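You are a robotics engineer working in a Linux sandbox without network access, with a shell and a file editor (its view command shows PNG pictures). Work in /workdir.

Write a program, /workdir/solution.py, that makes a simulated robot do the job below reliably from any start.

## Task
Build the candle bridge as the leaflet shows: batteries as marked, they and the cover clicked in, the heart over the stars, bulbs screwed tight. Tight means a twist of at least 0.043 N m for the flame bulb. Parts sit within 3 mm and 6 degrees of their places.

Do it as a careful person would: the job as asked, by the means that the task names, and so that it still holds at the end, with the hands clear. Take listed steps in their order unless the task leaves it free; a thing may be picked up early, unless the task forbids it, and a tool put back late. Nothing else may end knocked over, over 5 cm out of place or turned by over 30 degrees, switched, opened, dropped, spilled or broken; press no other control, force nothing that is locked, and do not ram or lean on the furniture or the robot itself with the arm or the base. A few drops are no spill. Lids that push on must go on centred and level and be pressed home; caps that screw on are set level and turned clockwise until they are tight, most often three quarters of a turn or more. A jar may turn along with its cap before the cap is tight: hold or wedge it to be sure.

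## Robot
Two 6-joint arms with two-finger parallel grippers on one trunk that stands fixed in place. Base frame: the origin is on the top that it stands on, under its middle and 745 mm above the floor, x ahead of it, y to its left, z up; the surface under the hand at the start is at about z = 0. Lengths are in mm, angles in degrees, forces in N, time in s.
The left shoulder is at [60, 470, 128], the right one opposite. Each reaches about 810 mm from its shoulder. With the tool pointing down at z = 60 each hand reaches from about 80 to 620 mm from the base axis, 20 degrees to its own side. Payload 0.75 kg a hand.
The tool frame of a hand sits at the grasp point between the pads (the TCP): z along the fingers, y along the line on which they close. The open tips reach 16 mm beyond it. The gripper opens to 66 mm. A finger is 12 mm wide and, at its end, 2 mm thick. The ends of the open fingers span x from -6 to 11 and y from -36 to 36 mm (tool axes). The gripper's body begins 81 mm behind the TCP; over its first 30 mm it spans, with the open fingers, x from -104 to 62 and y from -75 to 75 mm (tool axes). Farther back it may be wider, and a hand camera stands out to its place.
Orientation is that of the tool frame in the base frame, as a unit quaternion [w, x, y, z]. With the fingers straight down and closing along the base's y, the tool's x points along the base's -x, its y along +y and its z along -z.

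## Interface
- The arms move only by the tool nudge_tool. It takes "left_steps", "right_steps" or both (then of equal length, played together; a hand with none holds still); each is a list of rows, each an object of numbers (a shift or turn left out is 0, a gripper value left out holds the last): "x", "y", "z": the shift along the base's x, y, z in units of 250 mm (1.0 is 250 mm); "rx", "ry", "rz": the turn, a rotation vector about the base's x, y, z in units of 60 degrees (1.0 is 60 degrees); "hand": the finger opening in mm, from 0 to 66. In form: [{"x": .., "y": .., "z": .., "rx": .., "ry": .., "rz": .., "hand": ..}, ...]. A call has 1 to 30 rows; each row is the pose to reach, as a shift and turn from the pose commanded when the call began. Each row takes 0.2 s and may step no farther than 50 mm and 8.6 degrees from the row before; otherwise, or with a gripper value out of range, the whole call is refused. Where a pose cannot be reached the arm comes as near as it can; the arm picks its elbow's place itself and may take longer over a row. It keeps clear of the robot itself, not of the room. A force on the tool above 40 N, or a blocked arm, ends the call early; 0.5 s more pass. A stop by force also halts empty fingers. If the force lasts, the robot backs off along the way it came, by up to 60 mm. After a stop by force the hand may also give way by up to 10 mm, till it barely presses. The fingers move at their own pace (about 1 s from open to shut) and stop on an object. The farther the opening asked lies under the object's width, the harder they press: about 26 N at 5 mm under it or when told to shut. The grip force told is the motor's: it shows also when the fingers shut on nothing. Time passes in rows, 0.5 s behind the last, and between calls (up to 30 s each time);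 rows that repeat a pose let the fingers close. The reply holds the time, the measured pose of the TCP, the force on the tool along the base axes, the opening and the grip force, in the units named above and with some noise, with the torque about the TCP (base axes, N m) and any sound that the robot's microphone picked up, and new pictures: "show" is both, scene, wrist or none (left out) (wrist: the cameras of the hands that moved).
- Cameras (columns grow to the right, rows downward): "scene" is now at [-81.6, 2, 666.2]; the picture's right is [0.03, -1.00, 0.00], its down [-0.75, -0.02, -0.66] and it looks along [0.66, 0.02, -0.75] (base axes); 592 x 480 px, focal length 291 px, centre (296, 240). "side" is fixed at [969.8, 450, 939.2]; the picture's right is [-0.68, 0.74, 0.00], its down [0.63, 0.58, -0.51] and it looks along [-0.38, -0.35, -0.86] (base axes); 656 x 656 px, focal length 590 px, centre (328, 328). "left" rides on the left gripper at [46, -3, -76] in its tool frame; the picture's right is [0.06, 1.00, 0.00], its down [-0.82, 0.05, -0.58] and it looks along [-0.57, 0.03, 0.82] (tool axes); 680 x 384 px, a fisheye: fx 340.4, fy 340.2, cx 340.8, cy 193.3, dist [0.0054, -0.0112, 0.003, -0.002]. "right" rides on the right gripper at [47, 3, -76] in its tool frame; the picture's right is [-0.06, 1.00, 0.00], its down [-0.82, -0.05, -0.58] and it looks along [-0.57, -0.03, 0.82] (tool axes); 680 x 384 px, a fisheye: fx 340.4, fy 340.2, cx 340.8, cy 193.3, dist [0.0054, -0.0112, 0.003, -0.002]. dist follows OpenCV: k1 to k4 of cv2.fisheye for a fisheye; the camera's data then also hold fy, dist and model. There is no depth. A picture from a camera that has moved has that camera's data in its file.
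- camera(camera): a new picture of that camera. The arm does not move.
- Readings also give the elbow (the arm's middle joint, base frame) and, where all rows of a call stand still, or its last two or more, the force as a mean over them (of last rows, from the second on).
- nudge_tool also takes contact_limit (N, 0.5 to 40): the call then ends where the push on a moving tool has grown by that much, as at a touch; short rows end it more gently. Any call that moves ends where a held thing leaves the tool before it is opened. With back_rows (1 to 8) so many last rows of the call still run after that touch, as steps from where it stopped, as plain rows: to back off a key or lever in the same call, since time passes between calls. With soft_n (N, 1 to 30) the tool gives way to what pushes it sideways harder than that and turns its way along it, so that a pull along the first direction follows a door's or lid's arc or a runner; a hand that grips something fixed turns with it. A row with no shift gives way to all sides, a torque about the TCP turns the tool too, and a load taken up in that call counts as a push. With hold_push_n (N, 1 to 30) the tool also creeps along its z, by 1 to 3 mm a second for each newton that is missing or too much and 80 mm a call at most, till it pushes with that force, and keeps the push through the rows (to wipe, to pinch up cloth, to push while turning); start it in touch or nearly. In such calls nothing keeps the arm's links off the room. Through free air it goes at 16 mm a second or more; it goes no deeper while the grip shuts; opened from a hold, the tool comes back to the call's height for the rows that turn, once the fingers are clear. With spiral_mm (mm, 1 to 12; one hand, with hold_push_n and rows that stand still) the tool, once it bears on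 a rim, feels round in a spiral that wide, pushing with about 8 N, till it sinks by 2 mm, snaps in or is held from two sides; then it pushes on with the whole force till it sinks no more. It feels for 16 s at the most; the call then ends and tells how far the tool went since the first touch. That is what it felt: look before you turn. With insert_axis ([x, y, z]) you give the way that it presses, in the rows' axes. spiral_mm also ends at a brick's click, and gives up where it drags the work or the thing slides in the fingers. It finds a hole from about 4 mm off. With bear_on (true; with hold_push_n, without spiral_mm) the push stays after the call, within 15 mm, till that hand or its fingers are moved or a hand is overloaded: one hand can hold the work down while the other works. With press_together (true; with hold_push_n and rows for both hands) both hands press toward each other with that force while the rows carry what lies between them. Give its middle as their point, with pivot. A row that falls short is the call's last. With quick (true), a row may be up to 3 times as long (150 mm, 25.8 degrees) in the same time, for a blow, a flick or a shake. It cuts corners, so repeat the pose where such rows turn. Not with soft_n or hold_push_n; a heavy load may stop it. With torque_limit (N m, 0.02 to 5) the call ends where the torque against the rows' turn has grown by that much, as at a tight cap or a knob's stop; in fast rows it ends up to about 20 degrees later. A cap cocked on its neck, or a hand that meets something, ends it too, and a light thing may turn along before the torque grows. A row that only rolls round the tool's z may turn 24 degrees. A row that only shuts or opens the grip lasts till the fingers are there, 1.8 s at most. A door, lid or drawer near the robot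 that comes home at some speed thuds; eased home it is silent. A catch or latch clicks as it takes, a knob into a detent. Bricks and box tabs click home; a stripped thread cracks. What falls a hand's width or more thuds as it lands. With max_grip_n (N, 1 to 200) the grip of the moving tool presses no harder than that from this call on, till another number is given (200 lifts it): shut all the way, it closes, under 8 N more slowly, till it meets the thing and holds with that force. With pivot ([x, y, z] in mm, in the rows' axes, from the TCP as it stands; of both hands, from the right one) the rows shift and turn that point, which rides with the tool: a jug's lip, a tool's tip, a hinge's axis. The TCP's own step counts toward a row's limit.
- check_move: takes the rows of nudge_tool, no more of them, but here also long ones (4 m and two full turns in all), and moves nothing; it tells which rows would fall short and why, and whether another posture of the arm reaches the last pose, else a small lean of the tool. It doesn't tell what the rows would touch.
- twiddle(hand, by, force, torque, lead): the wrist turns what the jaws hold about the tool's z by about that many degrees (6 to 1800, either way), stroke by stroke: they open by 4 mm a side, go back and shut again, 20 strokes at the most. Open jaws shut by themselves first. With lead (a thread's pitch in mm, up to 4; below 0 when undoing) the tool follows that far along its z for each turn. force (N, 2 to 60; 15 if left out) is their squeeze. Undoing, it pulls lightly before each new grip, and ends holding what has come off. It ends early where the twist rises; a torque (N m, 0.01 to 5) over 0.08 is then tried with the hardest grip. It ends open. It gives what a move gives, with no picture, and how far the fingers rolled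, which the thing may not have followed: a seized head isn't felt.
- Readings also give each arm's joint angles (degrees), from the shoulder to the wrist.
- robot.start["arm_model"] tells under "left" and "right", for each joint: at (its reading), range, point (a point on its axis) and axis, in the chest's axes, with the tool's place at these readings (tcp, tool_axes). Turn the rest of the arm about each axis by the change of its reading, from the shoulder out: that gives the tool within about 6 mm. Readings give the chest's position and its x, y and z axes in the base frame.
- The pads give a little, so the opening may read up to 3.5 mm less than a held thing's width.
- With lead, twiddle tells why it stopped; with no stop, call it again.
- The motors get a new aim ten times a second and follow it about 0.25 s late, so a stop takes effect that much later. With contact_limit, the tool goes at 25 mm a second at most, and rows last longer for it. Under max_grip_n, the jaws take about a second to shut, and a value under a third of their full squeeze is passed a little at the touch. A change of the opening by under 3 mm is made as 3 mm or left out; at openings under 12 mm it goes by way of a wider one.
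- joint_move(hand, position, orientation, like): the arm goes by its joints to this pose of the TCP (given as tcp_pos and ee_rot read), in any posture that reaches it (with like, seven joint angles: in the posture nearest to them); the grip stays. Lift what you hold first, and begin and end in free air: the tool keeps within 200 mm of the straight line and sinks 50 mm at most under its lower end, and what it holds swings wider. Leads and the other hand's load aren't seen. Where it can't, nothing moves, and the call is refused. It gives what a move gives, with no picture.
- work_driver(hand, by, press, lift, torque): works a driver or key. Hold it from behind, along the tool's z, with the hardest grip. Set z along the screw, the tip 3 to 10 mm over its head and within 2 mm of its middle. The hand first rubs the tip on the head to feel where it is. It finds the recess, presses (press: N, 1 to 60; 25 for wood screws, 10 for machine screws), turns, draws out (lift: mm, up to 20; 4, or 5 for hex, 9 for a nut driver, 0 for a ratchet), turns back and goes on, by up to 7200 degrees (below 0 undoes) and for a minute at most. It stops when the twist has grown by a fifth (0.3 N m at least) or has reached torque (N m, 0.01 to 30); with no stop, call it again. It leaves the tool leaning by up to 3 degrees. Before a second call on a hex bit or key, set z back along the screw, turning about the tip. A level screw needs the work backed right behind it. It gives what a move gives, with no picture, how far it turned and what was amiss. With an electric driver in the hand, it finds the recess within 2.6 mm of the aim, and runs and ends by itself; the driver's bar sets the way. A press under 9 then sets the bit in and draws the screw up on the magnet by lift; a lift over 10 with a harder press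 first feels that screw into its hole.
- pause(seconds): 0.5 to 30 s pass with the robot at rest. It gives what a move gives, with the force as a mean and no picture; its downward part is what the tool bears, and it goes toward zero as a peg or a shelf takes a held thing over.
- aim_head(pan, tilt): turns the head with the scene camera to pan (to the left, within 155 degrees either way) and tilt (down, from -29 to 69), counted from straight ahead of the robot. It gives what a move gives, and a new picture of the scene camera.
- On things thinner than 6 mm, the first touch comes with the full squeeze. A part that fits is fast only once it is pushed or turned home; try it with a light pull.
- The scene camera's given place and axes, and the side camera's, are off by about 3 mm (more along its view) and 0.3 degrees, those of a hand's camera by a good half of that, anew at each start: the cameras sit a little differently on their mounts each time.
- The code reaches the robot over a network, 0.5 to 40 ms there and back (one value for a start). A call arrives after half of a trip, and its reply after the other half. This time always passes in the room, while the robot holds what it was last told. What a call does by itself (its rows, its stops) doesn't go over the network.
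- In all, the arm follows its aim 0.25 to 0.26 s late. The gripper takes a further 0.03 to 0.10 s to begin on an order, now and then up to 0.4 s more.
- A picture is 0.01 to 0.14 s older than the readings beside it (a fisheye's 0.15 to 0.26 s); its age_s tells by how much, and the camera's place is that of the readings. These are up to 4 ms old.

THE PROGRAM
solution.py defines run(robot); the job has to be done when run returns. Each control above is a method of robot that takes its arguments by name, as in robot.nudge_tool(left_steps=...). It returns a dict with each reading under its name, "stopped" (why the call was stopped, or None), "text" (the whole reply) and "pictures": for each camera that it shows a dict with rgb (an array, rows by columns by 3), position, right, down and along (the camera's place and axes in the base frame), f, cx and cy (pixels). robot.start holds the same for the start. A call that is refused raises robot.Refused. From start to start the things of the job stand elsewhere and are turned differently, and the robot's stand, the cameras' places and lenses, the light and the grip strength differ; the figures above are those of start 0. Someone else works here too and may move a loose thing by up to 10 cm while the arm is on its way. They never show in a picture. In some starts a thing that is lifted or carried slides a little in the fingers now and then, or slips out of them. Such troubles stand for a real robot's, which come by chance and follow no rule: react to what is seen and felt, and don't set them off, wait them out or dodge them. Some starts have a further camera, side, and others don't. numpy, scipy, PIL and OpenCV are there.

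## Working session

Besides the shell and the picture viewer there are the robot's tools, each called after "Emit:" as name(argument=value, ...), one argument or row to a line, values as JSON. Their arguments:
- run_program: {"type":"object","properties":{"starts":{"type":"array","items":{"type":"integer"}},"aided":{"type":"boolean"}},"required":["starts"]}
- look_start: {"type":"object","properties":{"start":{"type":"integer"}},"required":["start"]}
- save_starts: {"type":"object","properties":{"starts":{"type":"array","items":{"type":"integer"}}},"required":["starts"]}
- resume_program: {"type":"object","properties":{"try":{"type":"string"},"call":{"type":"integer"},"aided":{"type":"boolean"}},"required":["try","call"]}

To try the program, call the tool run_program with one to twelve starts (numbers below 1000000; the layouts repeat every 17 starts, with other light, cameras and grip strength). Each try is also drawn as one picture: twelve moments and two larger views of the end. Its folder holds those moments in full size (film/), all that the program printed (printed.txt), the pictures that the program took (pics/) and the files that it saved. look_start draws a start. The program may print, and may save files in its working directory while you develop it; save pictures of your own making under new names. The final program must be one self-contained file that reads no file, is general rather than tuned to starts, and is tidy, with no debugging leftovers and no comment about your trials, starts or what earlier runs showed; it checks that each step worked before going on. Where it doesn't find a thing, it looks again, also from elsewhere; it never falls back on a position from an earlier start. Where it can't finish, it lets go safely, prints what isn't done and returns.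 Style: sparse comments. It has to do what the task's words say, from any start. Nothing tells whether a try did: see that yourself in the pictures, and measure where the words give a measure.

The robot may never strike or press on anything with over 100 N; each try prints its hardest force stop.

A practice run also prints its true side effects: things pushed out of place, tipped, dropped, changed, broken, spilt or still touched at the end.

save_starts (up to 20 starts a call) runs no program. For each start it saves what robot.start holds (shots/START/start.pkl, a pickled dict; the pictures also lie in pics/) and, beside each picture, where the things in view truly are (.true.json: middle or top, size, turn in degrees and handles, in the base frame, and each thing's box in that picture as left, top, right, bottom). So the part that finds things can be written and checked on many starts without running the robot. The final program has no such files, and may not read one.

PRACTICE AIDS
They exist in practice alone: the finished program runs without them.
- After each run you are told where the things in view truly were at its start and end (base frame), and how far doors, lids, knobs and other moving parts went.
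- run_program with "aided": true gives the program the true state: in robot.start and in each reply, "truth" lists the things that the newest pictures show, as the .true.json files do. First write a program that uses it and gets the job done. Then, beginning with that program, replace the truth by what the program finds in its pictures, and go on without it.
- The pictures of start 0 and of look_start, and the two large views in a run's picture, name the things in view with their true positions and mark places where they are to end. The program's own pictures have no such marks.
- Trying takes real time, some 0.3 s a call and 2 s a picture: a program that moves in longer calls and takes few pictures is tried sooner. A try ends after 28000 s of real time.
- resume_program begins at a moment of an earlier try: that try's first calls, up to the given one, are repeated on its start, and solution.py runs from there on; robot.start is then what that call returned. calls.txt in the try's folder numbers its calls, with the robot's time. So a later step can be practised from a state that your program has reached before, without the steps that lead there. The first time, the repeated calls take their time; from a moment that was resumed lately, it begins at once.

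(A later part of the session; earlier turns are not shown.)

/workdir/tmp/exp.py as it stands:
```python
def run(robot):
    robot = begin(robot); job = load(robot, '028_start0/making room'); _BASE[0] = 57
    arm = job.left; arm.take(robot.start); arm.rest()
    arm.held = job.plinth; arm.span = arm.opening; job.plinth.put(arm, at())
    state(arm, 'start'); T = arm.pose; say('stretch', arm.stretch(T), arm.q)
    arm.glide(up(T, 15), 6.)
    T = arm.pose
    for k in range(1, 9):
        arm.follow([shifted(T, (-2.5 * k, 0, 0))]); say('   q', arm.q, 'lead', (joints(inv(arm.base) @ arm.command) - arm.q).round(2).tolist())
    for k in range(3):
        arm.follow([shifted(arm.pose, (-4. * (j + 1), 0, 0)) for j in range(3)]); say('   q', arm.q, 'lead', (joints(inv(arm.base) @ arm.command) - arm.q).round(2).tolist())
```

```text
    clear travel<grasp<fit_cover 11 end 20 stretch 525 [  29.   35.   71.   -6.   87. -150.]
    seen sight<need 145
    clear travel<face<observe 105 end 105 stretch 550 [-33.  30.  61. -13.  95. 109.]
    seen sight<need 423
    clear travel<bring<fit_cover 18 end 18 stretch 578 [ 62.  45.  46.   4.  82. -25.]
    seen watch<align 228
    seen watch<align 146
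    clear travel<face<observe 33 end 50 stretch 431 [-29.  -1. 101. -15.  77.  75.]
    seen watch<align 118
    seen watch<align 144
    seen sight<need 340
    seen offset<fit_cover 197
arch : clear travel<overlook<locate 36 end 69 stretch 559 [  16.   16.   57.    1.  108. -164.]
    seen sight<locate 297
    clear travel<face<face_heart 32 end 44 stretch 507 [ 33.  17.  78. -13.  89. 108.]
    seen sight<need 429
    postur [0, 18]
    clear travel<grasp<fit_arch 24 end 24 stretch 560 [  14.   31.   56.    5.  110. -165.]
    seen sight<need 120
    seen sight<need 374
    clear travel<bring<fit_arch 13 end 13 stretch 575 [ 61.  35.  48.   9.  81. -26.]
    seen watch<align 194
    seen watch<align 413
    seen watch<fit_arch 162
    seen watch<fit_arch 366
    clear travel<park<fit_arch 27 end 243 stretch 451 [ -9. -19.  95.   1. 104.  -7.]
    clear travel<face<review 50 end 67 stretch 552 [-33.  30.  60. -15.  95. 105.]
    seen sight<need 790
    seen offset<review 456
ring 5 : clear travel<overlook<locate 27 end 27 stretch 381 [-27.   2. 114.  -1.  66. -28.]
    seen sight<locate 101
    dress (-70, 0)
    dress 0
    clear travel<grasp<dress 8 end 8 stretch 362 [-27.   6. 118.  -1.  57. -28.]
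    seen sight<need 101
    seen inspect<dress 93
    dress -70
    clear travel<dress<attempt 21 end 25 stretch 501 [-50.   9.  80.  -1.  92.  18.]
    seen inspect<dress 93
    seen sight<dress 296
    clear travel<dress<attempt 11 end 11 stretch 485 [-51.  11.  85.  -1.  85.  18.]
    seen inspect<dress 93
    seen sight<need 281
    seen find_post<dress 74
    dress 62
    clear travel<face<review 25 end 80 stretch 543 [-33.  28.  64. -10.  99. 136.]
    seen sight<need 458
    seen offset<review 73
ring 1 : clear travel<overlook<locate 27 end 27 stretch 431 [-22.  11. 101.  -1.  69. -23.]
    seen sight<locate 101
    dress (-78, 22)
    dress 0
    clear travel<grasp<dress 11 end 11 stretch 329 [-29.   3. 126.  19.  34. -44.]
    seen sight<need 106
    seen inspect<dress 90
    dress -78
    clear travel<dress<attempt 21 end 35 stretch 581 [-62.  35.  44.  -6.  81.  14.]
    seen inspect<dress 90
    seen sight<dress 67
    clear travel<dress<attempt 19 end 19 stretch 580 [-63.  38.  45.  -6.  77.  14.]
    seen inspect<dress 90
    seen sight<need 64
    seen find_post<dress 51
    dress 22
    clear travel<face<review 27 end 75 stretch 556 [-29.  31.  59. -30.  93.  92.]
    seen sight<need 846
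    seen offset<review 41
ring 3 : clear travel<overlook<locate 27 end 27 stretch 579 [-13.  45.  46.   0.  87. -15.]
    seen sight<locate 104
    dress (-78, 6)
    dress 0
    clear travel<grasp<dress 9 end 9 stretch 560 [-13.  44.  57.   1.  75. -15.]
    seen sight<need 104
    seen inspect<dress 90
    dress -78
    clear travel<dress<attempt 24 end 49 stretch 585 [-61.  26.  42.  -2. 108.  15.]
    seen inspect<dress 90
    seen sight<dress 403
    clear travel<dress<attempt 12 end 12 stretch 579 [-60.  29.  46.  -2. 101.  16.]
    seen inspect<dress 90
    seen sight<need 316
    seen find_post<dress 73
    dress 62
    clear travel<face<review 26 end 70 stretch 564 [-28.  34.  55. -34. 104. 106.]
    seen sight<need 1053
    seen offset<review 72
sleeve 3 : clear travel<overlook<locate 67 end 69 stretch 578 [-6. 39. 46. -0. 92. -7.]
    seen sight<locate 105
    dress (-62, 12)
    dress 0
    clear travel<grasp<dress 22 end 22 stretch 526 [-6. 32. 72.  1. 66. -8.]
    seen sight<need 106
    seen inspect<dress 89
    dress -62
    clear travel<dress<attempt 23 end 50 stretch 585 [-61.  22.  42.  -1. 105.  -0.]
    seen inspect<dress 89
    seen sight<dress 377
    clear travel<dress<attempt 12 end 12 stretch 568 [-55.  21.  52.  -2.  96.   6.]
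    seen inspect<dress 89
    seen sight<need 457
    seen find_post<dress 76
    dress 62
    clear travel<face<review 37 end 75 stretch 564 [-28.  34.  55. -35. 104. 106.]
    seen sight<need 1123
    seen offset<review 38
bulb 1 : clear travel<overlook<locate 28 end 109 stretch 410 [  1.   1. 107.  -1.  74.  -1.]
    seen sight<locate 34
    dress (-62, 22)
    dress 0
    clear travel<grasp<dress 29 end 29 stretch 285 [  0.  -8. 136.   0.  31.  -1.]
    seen sight<need 72
    seen inspect<dress 49
    dress -62
    clear travel<dress<attempt 23 end 32 stretch 579 [-65.  33.  46.   1.  81.  -4.]
    seen inspect<dress 49
    seen sight<dress 126
    clear travel<dress<attempt 24 end 24 stretch 572 [-65.  34.  50.   1.  76.  -4.]
    seen inspect<dress 49
    seen sight<need 166
    seen find_post<dress 24
    dress 7.0
    clear travel<face<review 26 end 72 stretch 555 [-27.  32.  59. -40.  94.  94.]
    seen sight<need 1038
    seen offset<review 66
bulb 3 : clear travel<overlook<locate 109 end 109 stretch 564 [ 2. 36. 55. -1. 87.  1.]
    seen sight<locate 58
    dress (-110, 38)
    dress 0
    clear travel<grasp<dress 27 end 29 stretch 399 [  3.  18. 109.  -5.  16.   5.]
    seen sight<need 69
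    seen inspect<dress 45
    dress -110
    clear travel<dress<attempt 38 end 38 stretch 513 [-40.   8.  76. -36.  83.  69.]
    seen inspect<dress 45
    seen sight<dress 360
```

```bash
cd /workdir && ls && wc -l src/* && cat dev/build.sh dev/go.sh
```

```text
__pycache__
dev
old
pics
runs
shots
solution.py
src
start0
tmp
  122 src/10_geom.py
  283 src/20_shapes.py
  204 src/30_view.py
   55 src/35_find.py
  308 src/40_arm.py
  148 src/45_bench.py
  196 src/50_job.py
  565 src/60_steps.py
 1881 total
#!/bin/bash
# build.sh            -> final solution;  build.sh exp.py -> library + logger + experiment
cd /workdir
out=solution.py; : > $out
for f in src/*.py; do cat $f >> $out; printf '\n\n' >> $out; done
if [ -n "$1" ]; then cat dev/logger.py dev/devlib.py $1 >> $out; else python3 - <<'P'
s=open('/workdir/solution.py').read().rstrip('\n')+'\n'; open('/workdir/solution.py','w').write(s)
P
fi
python3 -m py_compile $out && echo built
#!/bin/bash
# go.sh "kwargs for drive"  -> builds a dev solution
cd /workdir; echo "def run(robot): drive(robot, $1)" > tmp/exp.py; dev/build.sh tmp/exp.py
```

```bash
cd /workdir && cat src/10_geom.py src/20_shapes.py
```

```text
"""Builds the advent candle bridge: batteries, cover, arch, drip rings, sleeves, bulbs.

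Parts are located by fitting their edges in the hand cameras. The same fits calibrate each arm, whose
readings are off by degrees. Lengths are in mm and angles in degrees; poses are 4x4 matrices.
"""
from functools import partial

import cv2
import numpy as np
from scipy.ndimage import gaussian_filter1d
from scipy.spatial import ConvexHull
from scipy.spatial.transform import Rotation

X, Y, Z = np.eye(3)
RAD = np.pi / 180


class Trouble(Exception):
    """A step went wrong in a way that calls for a fresh look."""


# ---------------------------------------------------------------- geometry

def unit(v):
    return v / (np.linalg.norm(v, axis=-1, keepdims=True) + 1e-12)


def norm(v):
    return float(np.linalg.norm(v))


def wrap(angle):
    return (angle + 180) % 360 - 180


def heading(v):
    return np.degrees(np.arctan2(v[1], v[0]))


def angle_between(a, b):
    return np.degrees(np.arccos(np.clip(unit(a) @ unit(b), -1, 1)))


def at(x=0., y=0., z=0.):
    T = np.eye(4)
    T[:3, 3] = x, y, z
    return T


def turn(vector):
    T = np.eye(4)
    T[:3, :3] = cv2.Rodrigues(np.asarray(vector, float) * RAD)[0]
    return T


def flat(x, y, z, yaw):
    return at(x, y, z) @ turn(Z * yaw)


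def pos(T):
    return T[:3, 3].copy()


def yaw_of(T):
    return heading(T[:3, 0])


def lean_of(T):
    return angle_between(T[:3, 2], Z)


def rotvec(T):
    return Rotation.from_matrix(T[:3, :3]).as_rotvec(degrees=True)


def inv(T):
    return np.linalg.inv(T)


def carry(T, points):
    return np.asarray(points, float) @ T[:3, :3].T + T[:3, 3]


def shifted(T, shift):
    return at(*shift) @ T


def up(T, height):
    return shifted(T, Z * height)


def level(T):
    return flat(*pos(T), yaw_of(T))


def upright(T):
    """T turned the shortest way that makes its z vertical."""
    return twisted(T, np.r_[0, 0, 0, unit(np.cross(T[:3, 2], Z)) * lean_of(T)])


def twisted(T, twist, about=None):
    """T turned by twist[3:] about a point (its own origin by default), then shifted by twist[:3]."""
    about = pos(T) if about is None else about
    return at(*(about + twist[:3])) @ turn(twist[3:]) @ at(*-about) @ T


def twist_between(A, B):
    return np.r_[pos(B) - pos(A), rotvec(B @ inv(A))]


def lever(r):
    """Maps a twist about a point to the same twist about the point r further on."""
    A = np.eye(6)
    A[:3, 3:] = np.cross(np.eye(3), r).T * RAD
    return A


def downward(yaw, tilt=0., toward=None):
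    """Fingers down with the camera facing yaw; the tips are swung out by tilt toward a heading."""
    toward = yaw if toward is None else toward
    return turn(Z * toward) @ turn(-Y * tilt) @ turn(Z * (yaw - toward)) @ turn(Y * 180)


# ---------------------------------------------------------------- part models

# An edge is sought as a rise, from outside to inside, of one of these mixes of log R, G, B, or as any change.
MIXES = np.array([[1, -1, 0], [.33, .33, .33], [-.33, -.33, -.33], [-.6, 0, .6], [.6, 0, -.6], [-1.2, 1.2, 0],
                  [1, -2, 1], [0, 0, .8], [0, 0, 0]], np.float32)
RED, LIGHT, DARK, BLUE, GOLD, GREEN, GREY, PALE, ANY = range(len(MIXES))


def spokes(axis, n):
    u = unit(np.cross(axis, X if abs(axis[0]) < .9 else Y))
    t = np.arange(n)[:, None] * 2 * np.pi / n
    return np.cos(t) * u + np.sin(t) * np.cross(axis, u)


class Shape:
    """Visible edges and occluding convex solids of a rigid thing."""

    def __init__(self):
        self.sharp, self.round, self.solids, self.corners = [], [], [], []

    def solid(self, points):
        self.solids.append(np.unique(ConvexHull(points).equations.round(5), axis=0))
        self.corners.append(np.array(points, float))
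        return self

    def box(self, low, high):
        return self.solid([(x, y, z) for x in (low[0], high[0]) for y in (low[1], high[1]) for z in (low[2], high[2])])

    def edge(self, a, b, face, side, kind, crease=None, gap=4.):
        """An edge of the face with normal `face`; `side` is the normal of the face beyond it."""
        a, b = np.array(a, float), np.array(b, float)
        n = max(2, int(norm(b - a) / gap))
        points = a + (np.arange(n)[:, None] + .7) / (n + .4) * (b - a)
        self._add(points, unit(b - a), face, side, kind, crease)
        return self

    def _add(self, points, along, face, side, kind, crease):
        columns = [np.broadcast_to(v, points.shape) for v in (points, along, face, side)]
        kinds = np.tile([-1 if k is None else k for k in (kind, crease)], (len(points), 1))
        self.sharp.append(np.hstack(columns + [kinds]))

    def outline(self, corners, face, kind, crease=None, gap=4., hole=False, skip=()):
        corners = np.array(corners, float)
        area = np.cross(corners, np.roll(corners, -1, 0)).sum(0) @ face
        for i, (a, b) in enumerate(zip(corners, np.roll(corners, -1, 0))):
            if i not in skip:
                side = unit(np.cross(b - a, face)) * np.sign(area) * (-1 if hole else 1)
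                self.edge(a, b, face, side, kind, crease, gap)
        return self

    def circle(self, centre, radius, face, kind, crease=None, hole=False, n=28):
        out = spokes(face, n)
        self._add(np.array(centre) + radius * out, np.cross(face, out), face, -out if hole else out, kind, crease)
        return self

    def foot(self, centre, radius, axis, kind, n=28):
        """The far rim of a cylinder, seen past its wall."""
        out = spokes(axis, n)
        self._add(np.array(centre) + radius * out, np.cross(axis, out), out, -axis, kind, None)
        return self

    def bulges(self, profile, kind, n=40):
        """The rims at which an upright body of revolution bends."""
        out = spokes(Z, n)
        for (a, ra), (b, rb), (c, rc) in zip(profile, profile[1:], profile[2:]):
            below, above = unit(out * (b - a) + Z * (ra - rb)), unit(out * (c - b) + Z * (rb - rc))
            self._add(Z * b + rb * out, np.cross(Z, out), above, below, kind, None)
        return self

    def turned(self, origin, axis, profile, kind, gap=3., solid=True):
        """The silhouette of a body of revolution; profile lists (height, radius)."""
        h, r = np.array(profile, float).T
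        if kind is not None:
            n = max(2, int((h[-1] - h[0]) / gap))
            s = h[0] + (np.arange(n) + .6) / (n + .2) * (h[-1] - h[0])
            slope = (np.interp(s + .5, h, r) - np.interp(s - .5, h, r))
            self.round.append(np.c_[np.array(origin) + s[:, None] * axis, np.tile(axis, (n, 1)),
                                    np.interp(s, h, r), slope, np.full(n, kind)])
        if solid:
            out, few = spokes(axis, 12), slice(None, None, max(1, len(h) // 4))
            self.solid(np.vstack([np.array(origin) + a * axis + b * out for a, b in zip(h[few], r[few])]))
        return self

    def block(self, low, high, kind, crease=None, gap=4., solid=True):
        (a, b, c), (d, e, f) = low, high
        top = np.array([(a, b, f), (d, b, f), (d, e, f), (a, e, f)], float)
        self.outline(top, Z, kind, crease, gap)
        for i, normal in enumerate((-Y, X, Y, -X)):
            p, q, down = top[i], top[(i + 1) % 4], Z * (c - f)
            self.outline([p, q, q + down, p + down], normal, kind, gap=gap, skip=(0,))
        return self.box(low, high) if solid else self

    def add(self, other, T=np.eye(4), edges=True):
        R = T[:3, :3]
        for s in other.sharp if edges else ():
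            self.sharp.append(np.c_[carry(T, s[:, :3]), (s[:, 3:12].reshape(-1, 3) @ R.T).reshape(-1, 9), s[:, 12:]])
        for s in other.round if edges else ():
            self.round.append(np.c_[carry(T, s[:, :3]), s[:, 3:6] @ R.T, s[:, 6:]])
        self.solids += [s @ inv(T) for s in other.solids]
        self.corners += [carry(T, c) for c in other.corners]
        return self

    def gap(self, points):
        """How far each point lies outside the solids."""
        planes = np.vstack(self.solids)
        firsts = np.cumsum([0] + [len(s) for s in self.solids[:-1]])
        return np.maximum.reduceat(points @ planes[:, :3].T + planes[:, 3], firsts, axis=-1).min(-1)

    def hides(self, eye, points, spare=1.5, grow=0.):
        ray = points - eye
        end = 1 - spare / np.linalg.norm(ray, axis=1)
        hidden = np.zeros(len(points), bool)
        for planes in self.solids:
            rate = ray @ planes[:, :3].T
            t = -(planes[:, :3] @ eye + planes[:, 3] - grow) / np.where(abs(rate) < 1e-9, 1e-9, rate)
            enter = np.where(rate < 0, t, 0).max(1)
            hidden |= enter < np.minimum(np.where(rate >= 0, t, np.inf).min(1), end)
        return hidden

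    def edges(self, eye):
        """Points on visible edges, the outward normals of their planes of sight, and their kinds."""
        found = []
        if self.sharp:
            s = np.vstack(self.sharp)
            p, along, face, side = s[:, 0:3], s[:, 3:6], s[:, 6:9], s[:, 9:12]
            sight = unit(eye - p)
            facing = (side * sight).sum(1)
            kind = np.where(facing > 0, s[:, 13], s[:, 12])
            kind = np.where((facing > 0) & (facing < .04) & (s[:, 12] != s[:, 13]), -1, kind)
            out = unit(np.cross(sight, along))
            across = np.cross(along, face)
            out *= np.sign((out * across).sum(1) * (across * side).sum(1))[:, None]
            found.append(np.c_[p, out, kind][((face * sight).sum(1) > .08) & (kind >= 0)])
        if self.round:
            s = np.vstack(self.round)
            centre, axis, r, slope = s[:, 0:3], s[:, 3:6], s[:, 6], s[:, 7]
            height = ((eye - centre) * axis).sum(1)
            radial = eye - centre - height[:, None] * axis
            c = (r + slope * height) / (np.linalg.norm(radial, axis=1) + 1e-9)
            for sign in (1, -1):
                out = (c[:, None] * unit(radial)
                       + sign * np.sqrt(np.clip(1 - c * c, 0, 1))[:, None] * np.cross(axis, unit(radial)))
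                found.append(np.c_[centre + r[:, None] * out, unit(out - slope[:, None] * axis), s[:, 8]][abs(c) < .97])
        e = np.vstack(found)
        e = e[~self.hides(eye, e[:, :3], grow=-.4)]
        return e[:, :3], e[:, 3:6], e[:, 6].astype(int)


def rectangle(x, length, width, z):
    return [(x + a * length / 2, b * width / 2, z) for a, b in ((-1, -1), (1, -1), (1, 1), (-1, 1))]


PLINTH_TOP, SEAT_Z, SEATS = 42., 21., (-61., 0., 61.)
POSTS, STEPS, POST_TALL, TENON = (-120., -60., 0., 60., 120.), (34., 69., 104., 69., 34.), 70.3, 17.6
ARCH_Z, RING_FLOOR, BELLY, LOOSE_DEPTH, TIGHT_DEPTH = 42.5, 3.1, 22., 6., 9.6
TRAY_Z, TRAY_LONG, TRAY_WIDE, TRAY_RIM = 4., 340., 250., 14.
SHEET = np.array([(0., -210, 0), (0, 210, 0), (-148, 210, 257), (-148, -210, 257)])
FLAME = [(10, 6), (13, 7.6), (17, 9.5), (22, 9.7), (27, 9.4), (33, 7.65), (39, 5.8), (45, 3.25), (50, .95)]


def plinth_shape(marks=(0, 0, 0)):
    """Origin under its middle; the stars face -y. Each seat's mark has its plus end toward the given heading."""
    s = Shape().block((-168, -38, 0), (168, 38, PLINTH_TOP), RED, LIGHT, 6, solid=False)
    for low, high in (((-168, -38), (168, -28.2)), ((-168, 28.2), (168, 38)),
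                      ((-168, -38), (-92.2, 38)), ((92.2, -38), (168, 38))):
        s.box((*low, 0), (*high, PLINTH_TOP))
    for x in (-135, 135):
        s.outline(rectangle(x, 31, 19, PLINTH_TOP), Z, LIGHT, LIGHT, 3, hole=True)
    s.outline(rectangle(0, 184.4, 56.4, PLINTH_TOP), Z, RED, LIGHT, 4, hole=True)
    mark = Shape().outline(rectangle(-6.2, 32.6, 20.4, 0), Z, BLUE, BLUE, 4, skip=(1, 3))
    mark.edge((10.1, -9, 0), (10.1, 9, 0), Z, X, BLUE, BLUE, 3)
    for x, way in zip(SEATS, marks):
        s.add(mark, flat(x, 0, 8.2, way))
    for x in (-91.5, -30.5, 30.5, 91.5):
        s.box((x - 5.5, -9, 8), (x + 5.5, 9, 27))
    return s


def ring_shape():
    s = Shape().turned((0, 0, 0), Z, [(0, 18), (12, 18)], GOLD, solid=False).foot((0, 0, 0), 18, Z, GOLD)
    s.circle((0, 0, 12), 18.05, Z, GOLD, LIGHT, n=36).circle((0, 0, 12), 15.75, Z, ANY, ANY, hole=True, n=32)
    s.circle((0, 0, RING_FLOOR), 7.3, Z, ANY, ANY, hole=True, n=20)
    for k in range(12):
        s.solid(carry(turn(Z * 30 * k), [(r, g * r * .27, z) for r in (15.5, 17.4) for g in (-1, 1) for z in (0, 12)]))
    return s


def sleeve_shape():
    s = Shape().turned((0, 0, 0), Z, [(0, 10.9), (65, 10.9)], PALE).foot((0, 0, 0), 10.9, Z, PALE, 24)
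    return s.circle((0, 0, 65), 10.9, Z, PALE, LIGHT).circle((0, 0, 65), 7.3, Z, LIGHT, LIGHT, hole=True)


def bulb_shape():
    """Origin under its screw base."""
    return Shape().turned((0, 0, 0), Z, FLAME, GOLD, gap=1.2).bulges(FLAME, GOLD)


def cell_shape():
    """Origin in its middle, x toward the white plus end."""
    s = Shape().turned((0, 0, 0), X, [(-23.5, 13), (10, 13)], BLUE, gap=2., solid=False)
    s.turned((0, 0, 0), X, [(12, 13), (22, 13)], LIGHT, gap=2., solid=False)
    s.foot((-24.5, 0, 0), 12.5, X, BLUE).foot((11, 0, 0), 13, -X, BLUE).foot((22.8, 0, 0), 12.5, -X, LIGHT)
    return s.turned((0, 0, 0), X, [(-24.5, 13), (22.8, 13)], None)


def cover_shape(kind=GREY):
    """Origin under the middle of its plate."""
    s = Shape().outline(rectangle(0, 190, 60, 2.8), Z, kind, kind, gap=3).box((-95, -30, -4), (95, 30, 3))
    return s.block((-17.5, -5.4, 3), (17.5, 5.4, 16.5), ANY, gap=3)


def post_shape():
    s = Shape().turned((0, 0, 0), Z, [(0, 6.5), (POST_TALL, 6.5)], None)
    s.turned((0, 0, 0), Z, [(1, 6.5), (58, 6.5)], ANY, solid=False).foot((0, 0, 0), 6.5, Z, DARK, 12)
    s.turned((0, 0, 0), Z, [(60, 6.5), (69.5, 6.5)], ANY, solid=False).foot((0, 0, 58.9), 6.5, Z, GOLD, 14)
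    return s.circle((0, 0, POST_TALL), 4.65, Z, LIGHT, LIGHT, hole=True, n=24)


def arch_shape():
    """Origin between the shoulders of its tenons; the heart faces -y."""
    s = Shape()
    half = [(0, 67.3), (113.3, 0), (154.8, 0), (154.8, 34), (90, 34), (90, 69), (30, 69), (30, 104)]
    profile = half + [(-x, z) for x, z in half[:0:-1]]
    for y in (-11.85, 11.85):
        s.outline([(x, y, z) for x, z in profile], Y * np.sign(y), ANY, ANY, gap=5)
    for (x, long), z in zip(((-122.4, 64.8), (-60, 60), (0, 60), (60, 60), (122.4, 64.8)), STEPS):
        s.outline(rectangle(x, long, 23.7, z), Z, ANY, gap=5, skip=(3,) if x > 0 else (1,) if x < 0 else ())
    for sign in (-1, 1):
        for piece in ([(0, 67.3), (30, 49.5), (30, 104), (0, 104)], [(30, 49.5), (90, 13.8), (90, 69), (30, 69)],
                      [(90, 13.8), (113.3, 0), (154.8, 0), (154.8, 34), (90, 34)]):
            s.solid([(sign * x, y, z) for x, z in piece for y in (-11.85, 11.85)])
        s.block((sign * 135 - 15.1, -9, -TENON), (sign * 135 + 15.1, 9, 0), ANY, gap=2)
    for x, z in zip(POSTS, STEPS):
        s.add(post_shape(), at(x, 0, z))
    return s


def tray_shape():
    s = Shape()
    for axis, along, a, b in ((X, Y, TRAY_LONG / 2, TRAY_WIDE / 2), (Y, X, TRAY_WIDE / 2, TRAY_LONG / 2)):
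        for out in (axis, -axis):
            ends = [out * a + along * (b - 20) * k for k in (-1, 1)]
            wall = unit(out - .35 * Z)
            s.edge(ends[0] + Z * TRAY_RIM, ends[1] + Z * TRAY_RIM, Z, wall, GREEN, gap=6)
            s.edge(ends[0] - 5 * out, ends[1] - 5 * out, wall, -Z, GREEN, gap=6)
            s.solid([end - out * k + Z * z for end in ends for k, z in ((6, 0), (9, 0), (1, TRAY_RIM), (5, TRAY_RIM))])
    return s


def leaflet_shape():
    """Origin in the middle of the sheet's foot, which faces x."""
    normal = unit(np.array([257., 0, 148]))
    s = Shape().outline(SHEET, normal, PALE, gap=10).outline(SHEET, -normal, PALE, gap=10)
    s.outline(rectangle(-95, 188, 420, 1), Z, BLUE, BLUE, gap=8, skip=(1,))
    return s.solid(np.vstack([SHEET, SHEET - 2 * normal]))


def upper_arm_shape():
    """Origin at the shoulder, z along the link."""
    return Shape().solid([(x, sign * y, z) for sign in (-1, 1) for x, y, z in (
        (-22, 20, -15), (22, 20, -15), (-22, 47, 262), (-22, 47, 325), (82, 47, 272), (82, 47, 325))])


def finger_shape(opening):
    """The fingers in the tool frame."""
    s = Shape()
    rows = [(17.5, -3, 8, -.1, 3.3), (-20, -18, 14, 3.5, 25.8), (-38, -29, 20, 3.6, 27), (-50, -34, 30, 4.5, 28),
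            (-70, -37, 30, 6, 28)]
    for sign in (-1, 1):
        for pair in zip(rows, rows[1:]):
            s.solid([(x, sign * (opening / 2 + y), z) for z, *xy in pair for x in xy[:2] for y in xy[2:]])
    return s


def fingertip_shape(opening):
    s = Shape()
    for sign in (-1, 1):
        a, b, c, d, e = (np.array([(-2.37, .43, 17.12), (7.51, .43, 17.12), (-15.54, 4.05, -20), (7.51, 3.18, 17.12),
                                   (13.41, 25.31, -20)]) + Y * opening / 2) * (1, sign, 1)
        s.edge(a, b, -sign * Y, Z, DARK, gap=1.).edge(a, c, -sign * Y, -X, DARK, gap=2.)
        s.edge(d, e, X, sign * Y, DARK, gap=2.)
    return s
```

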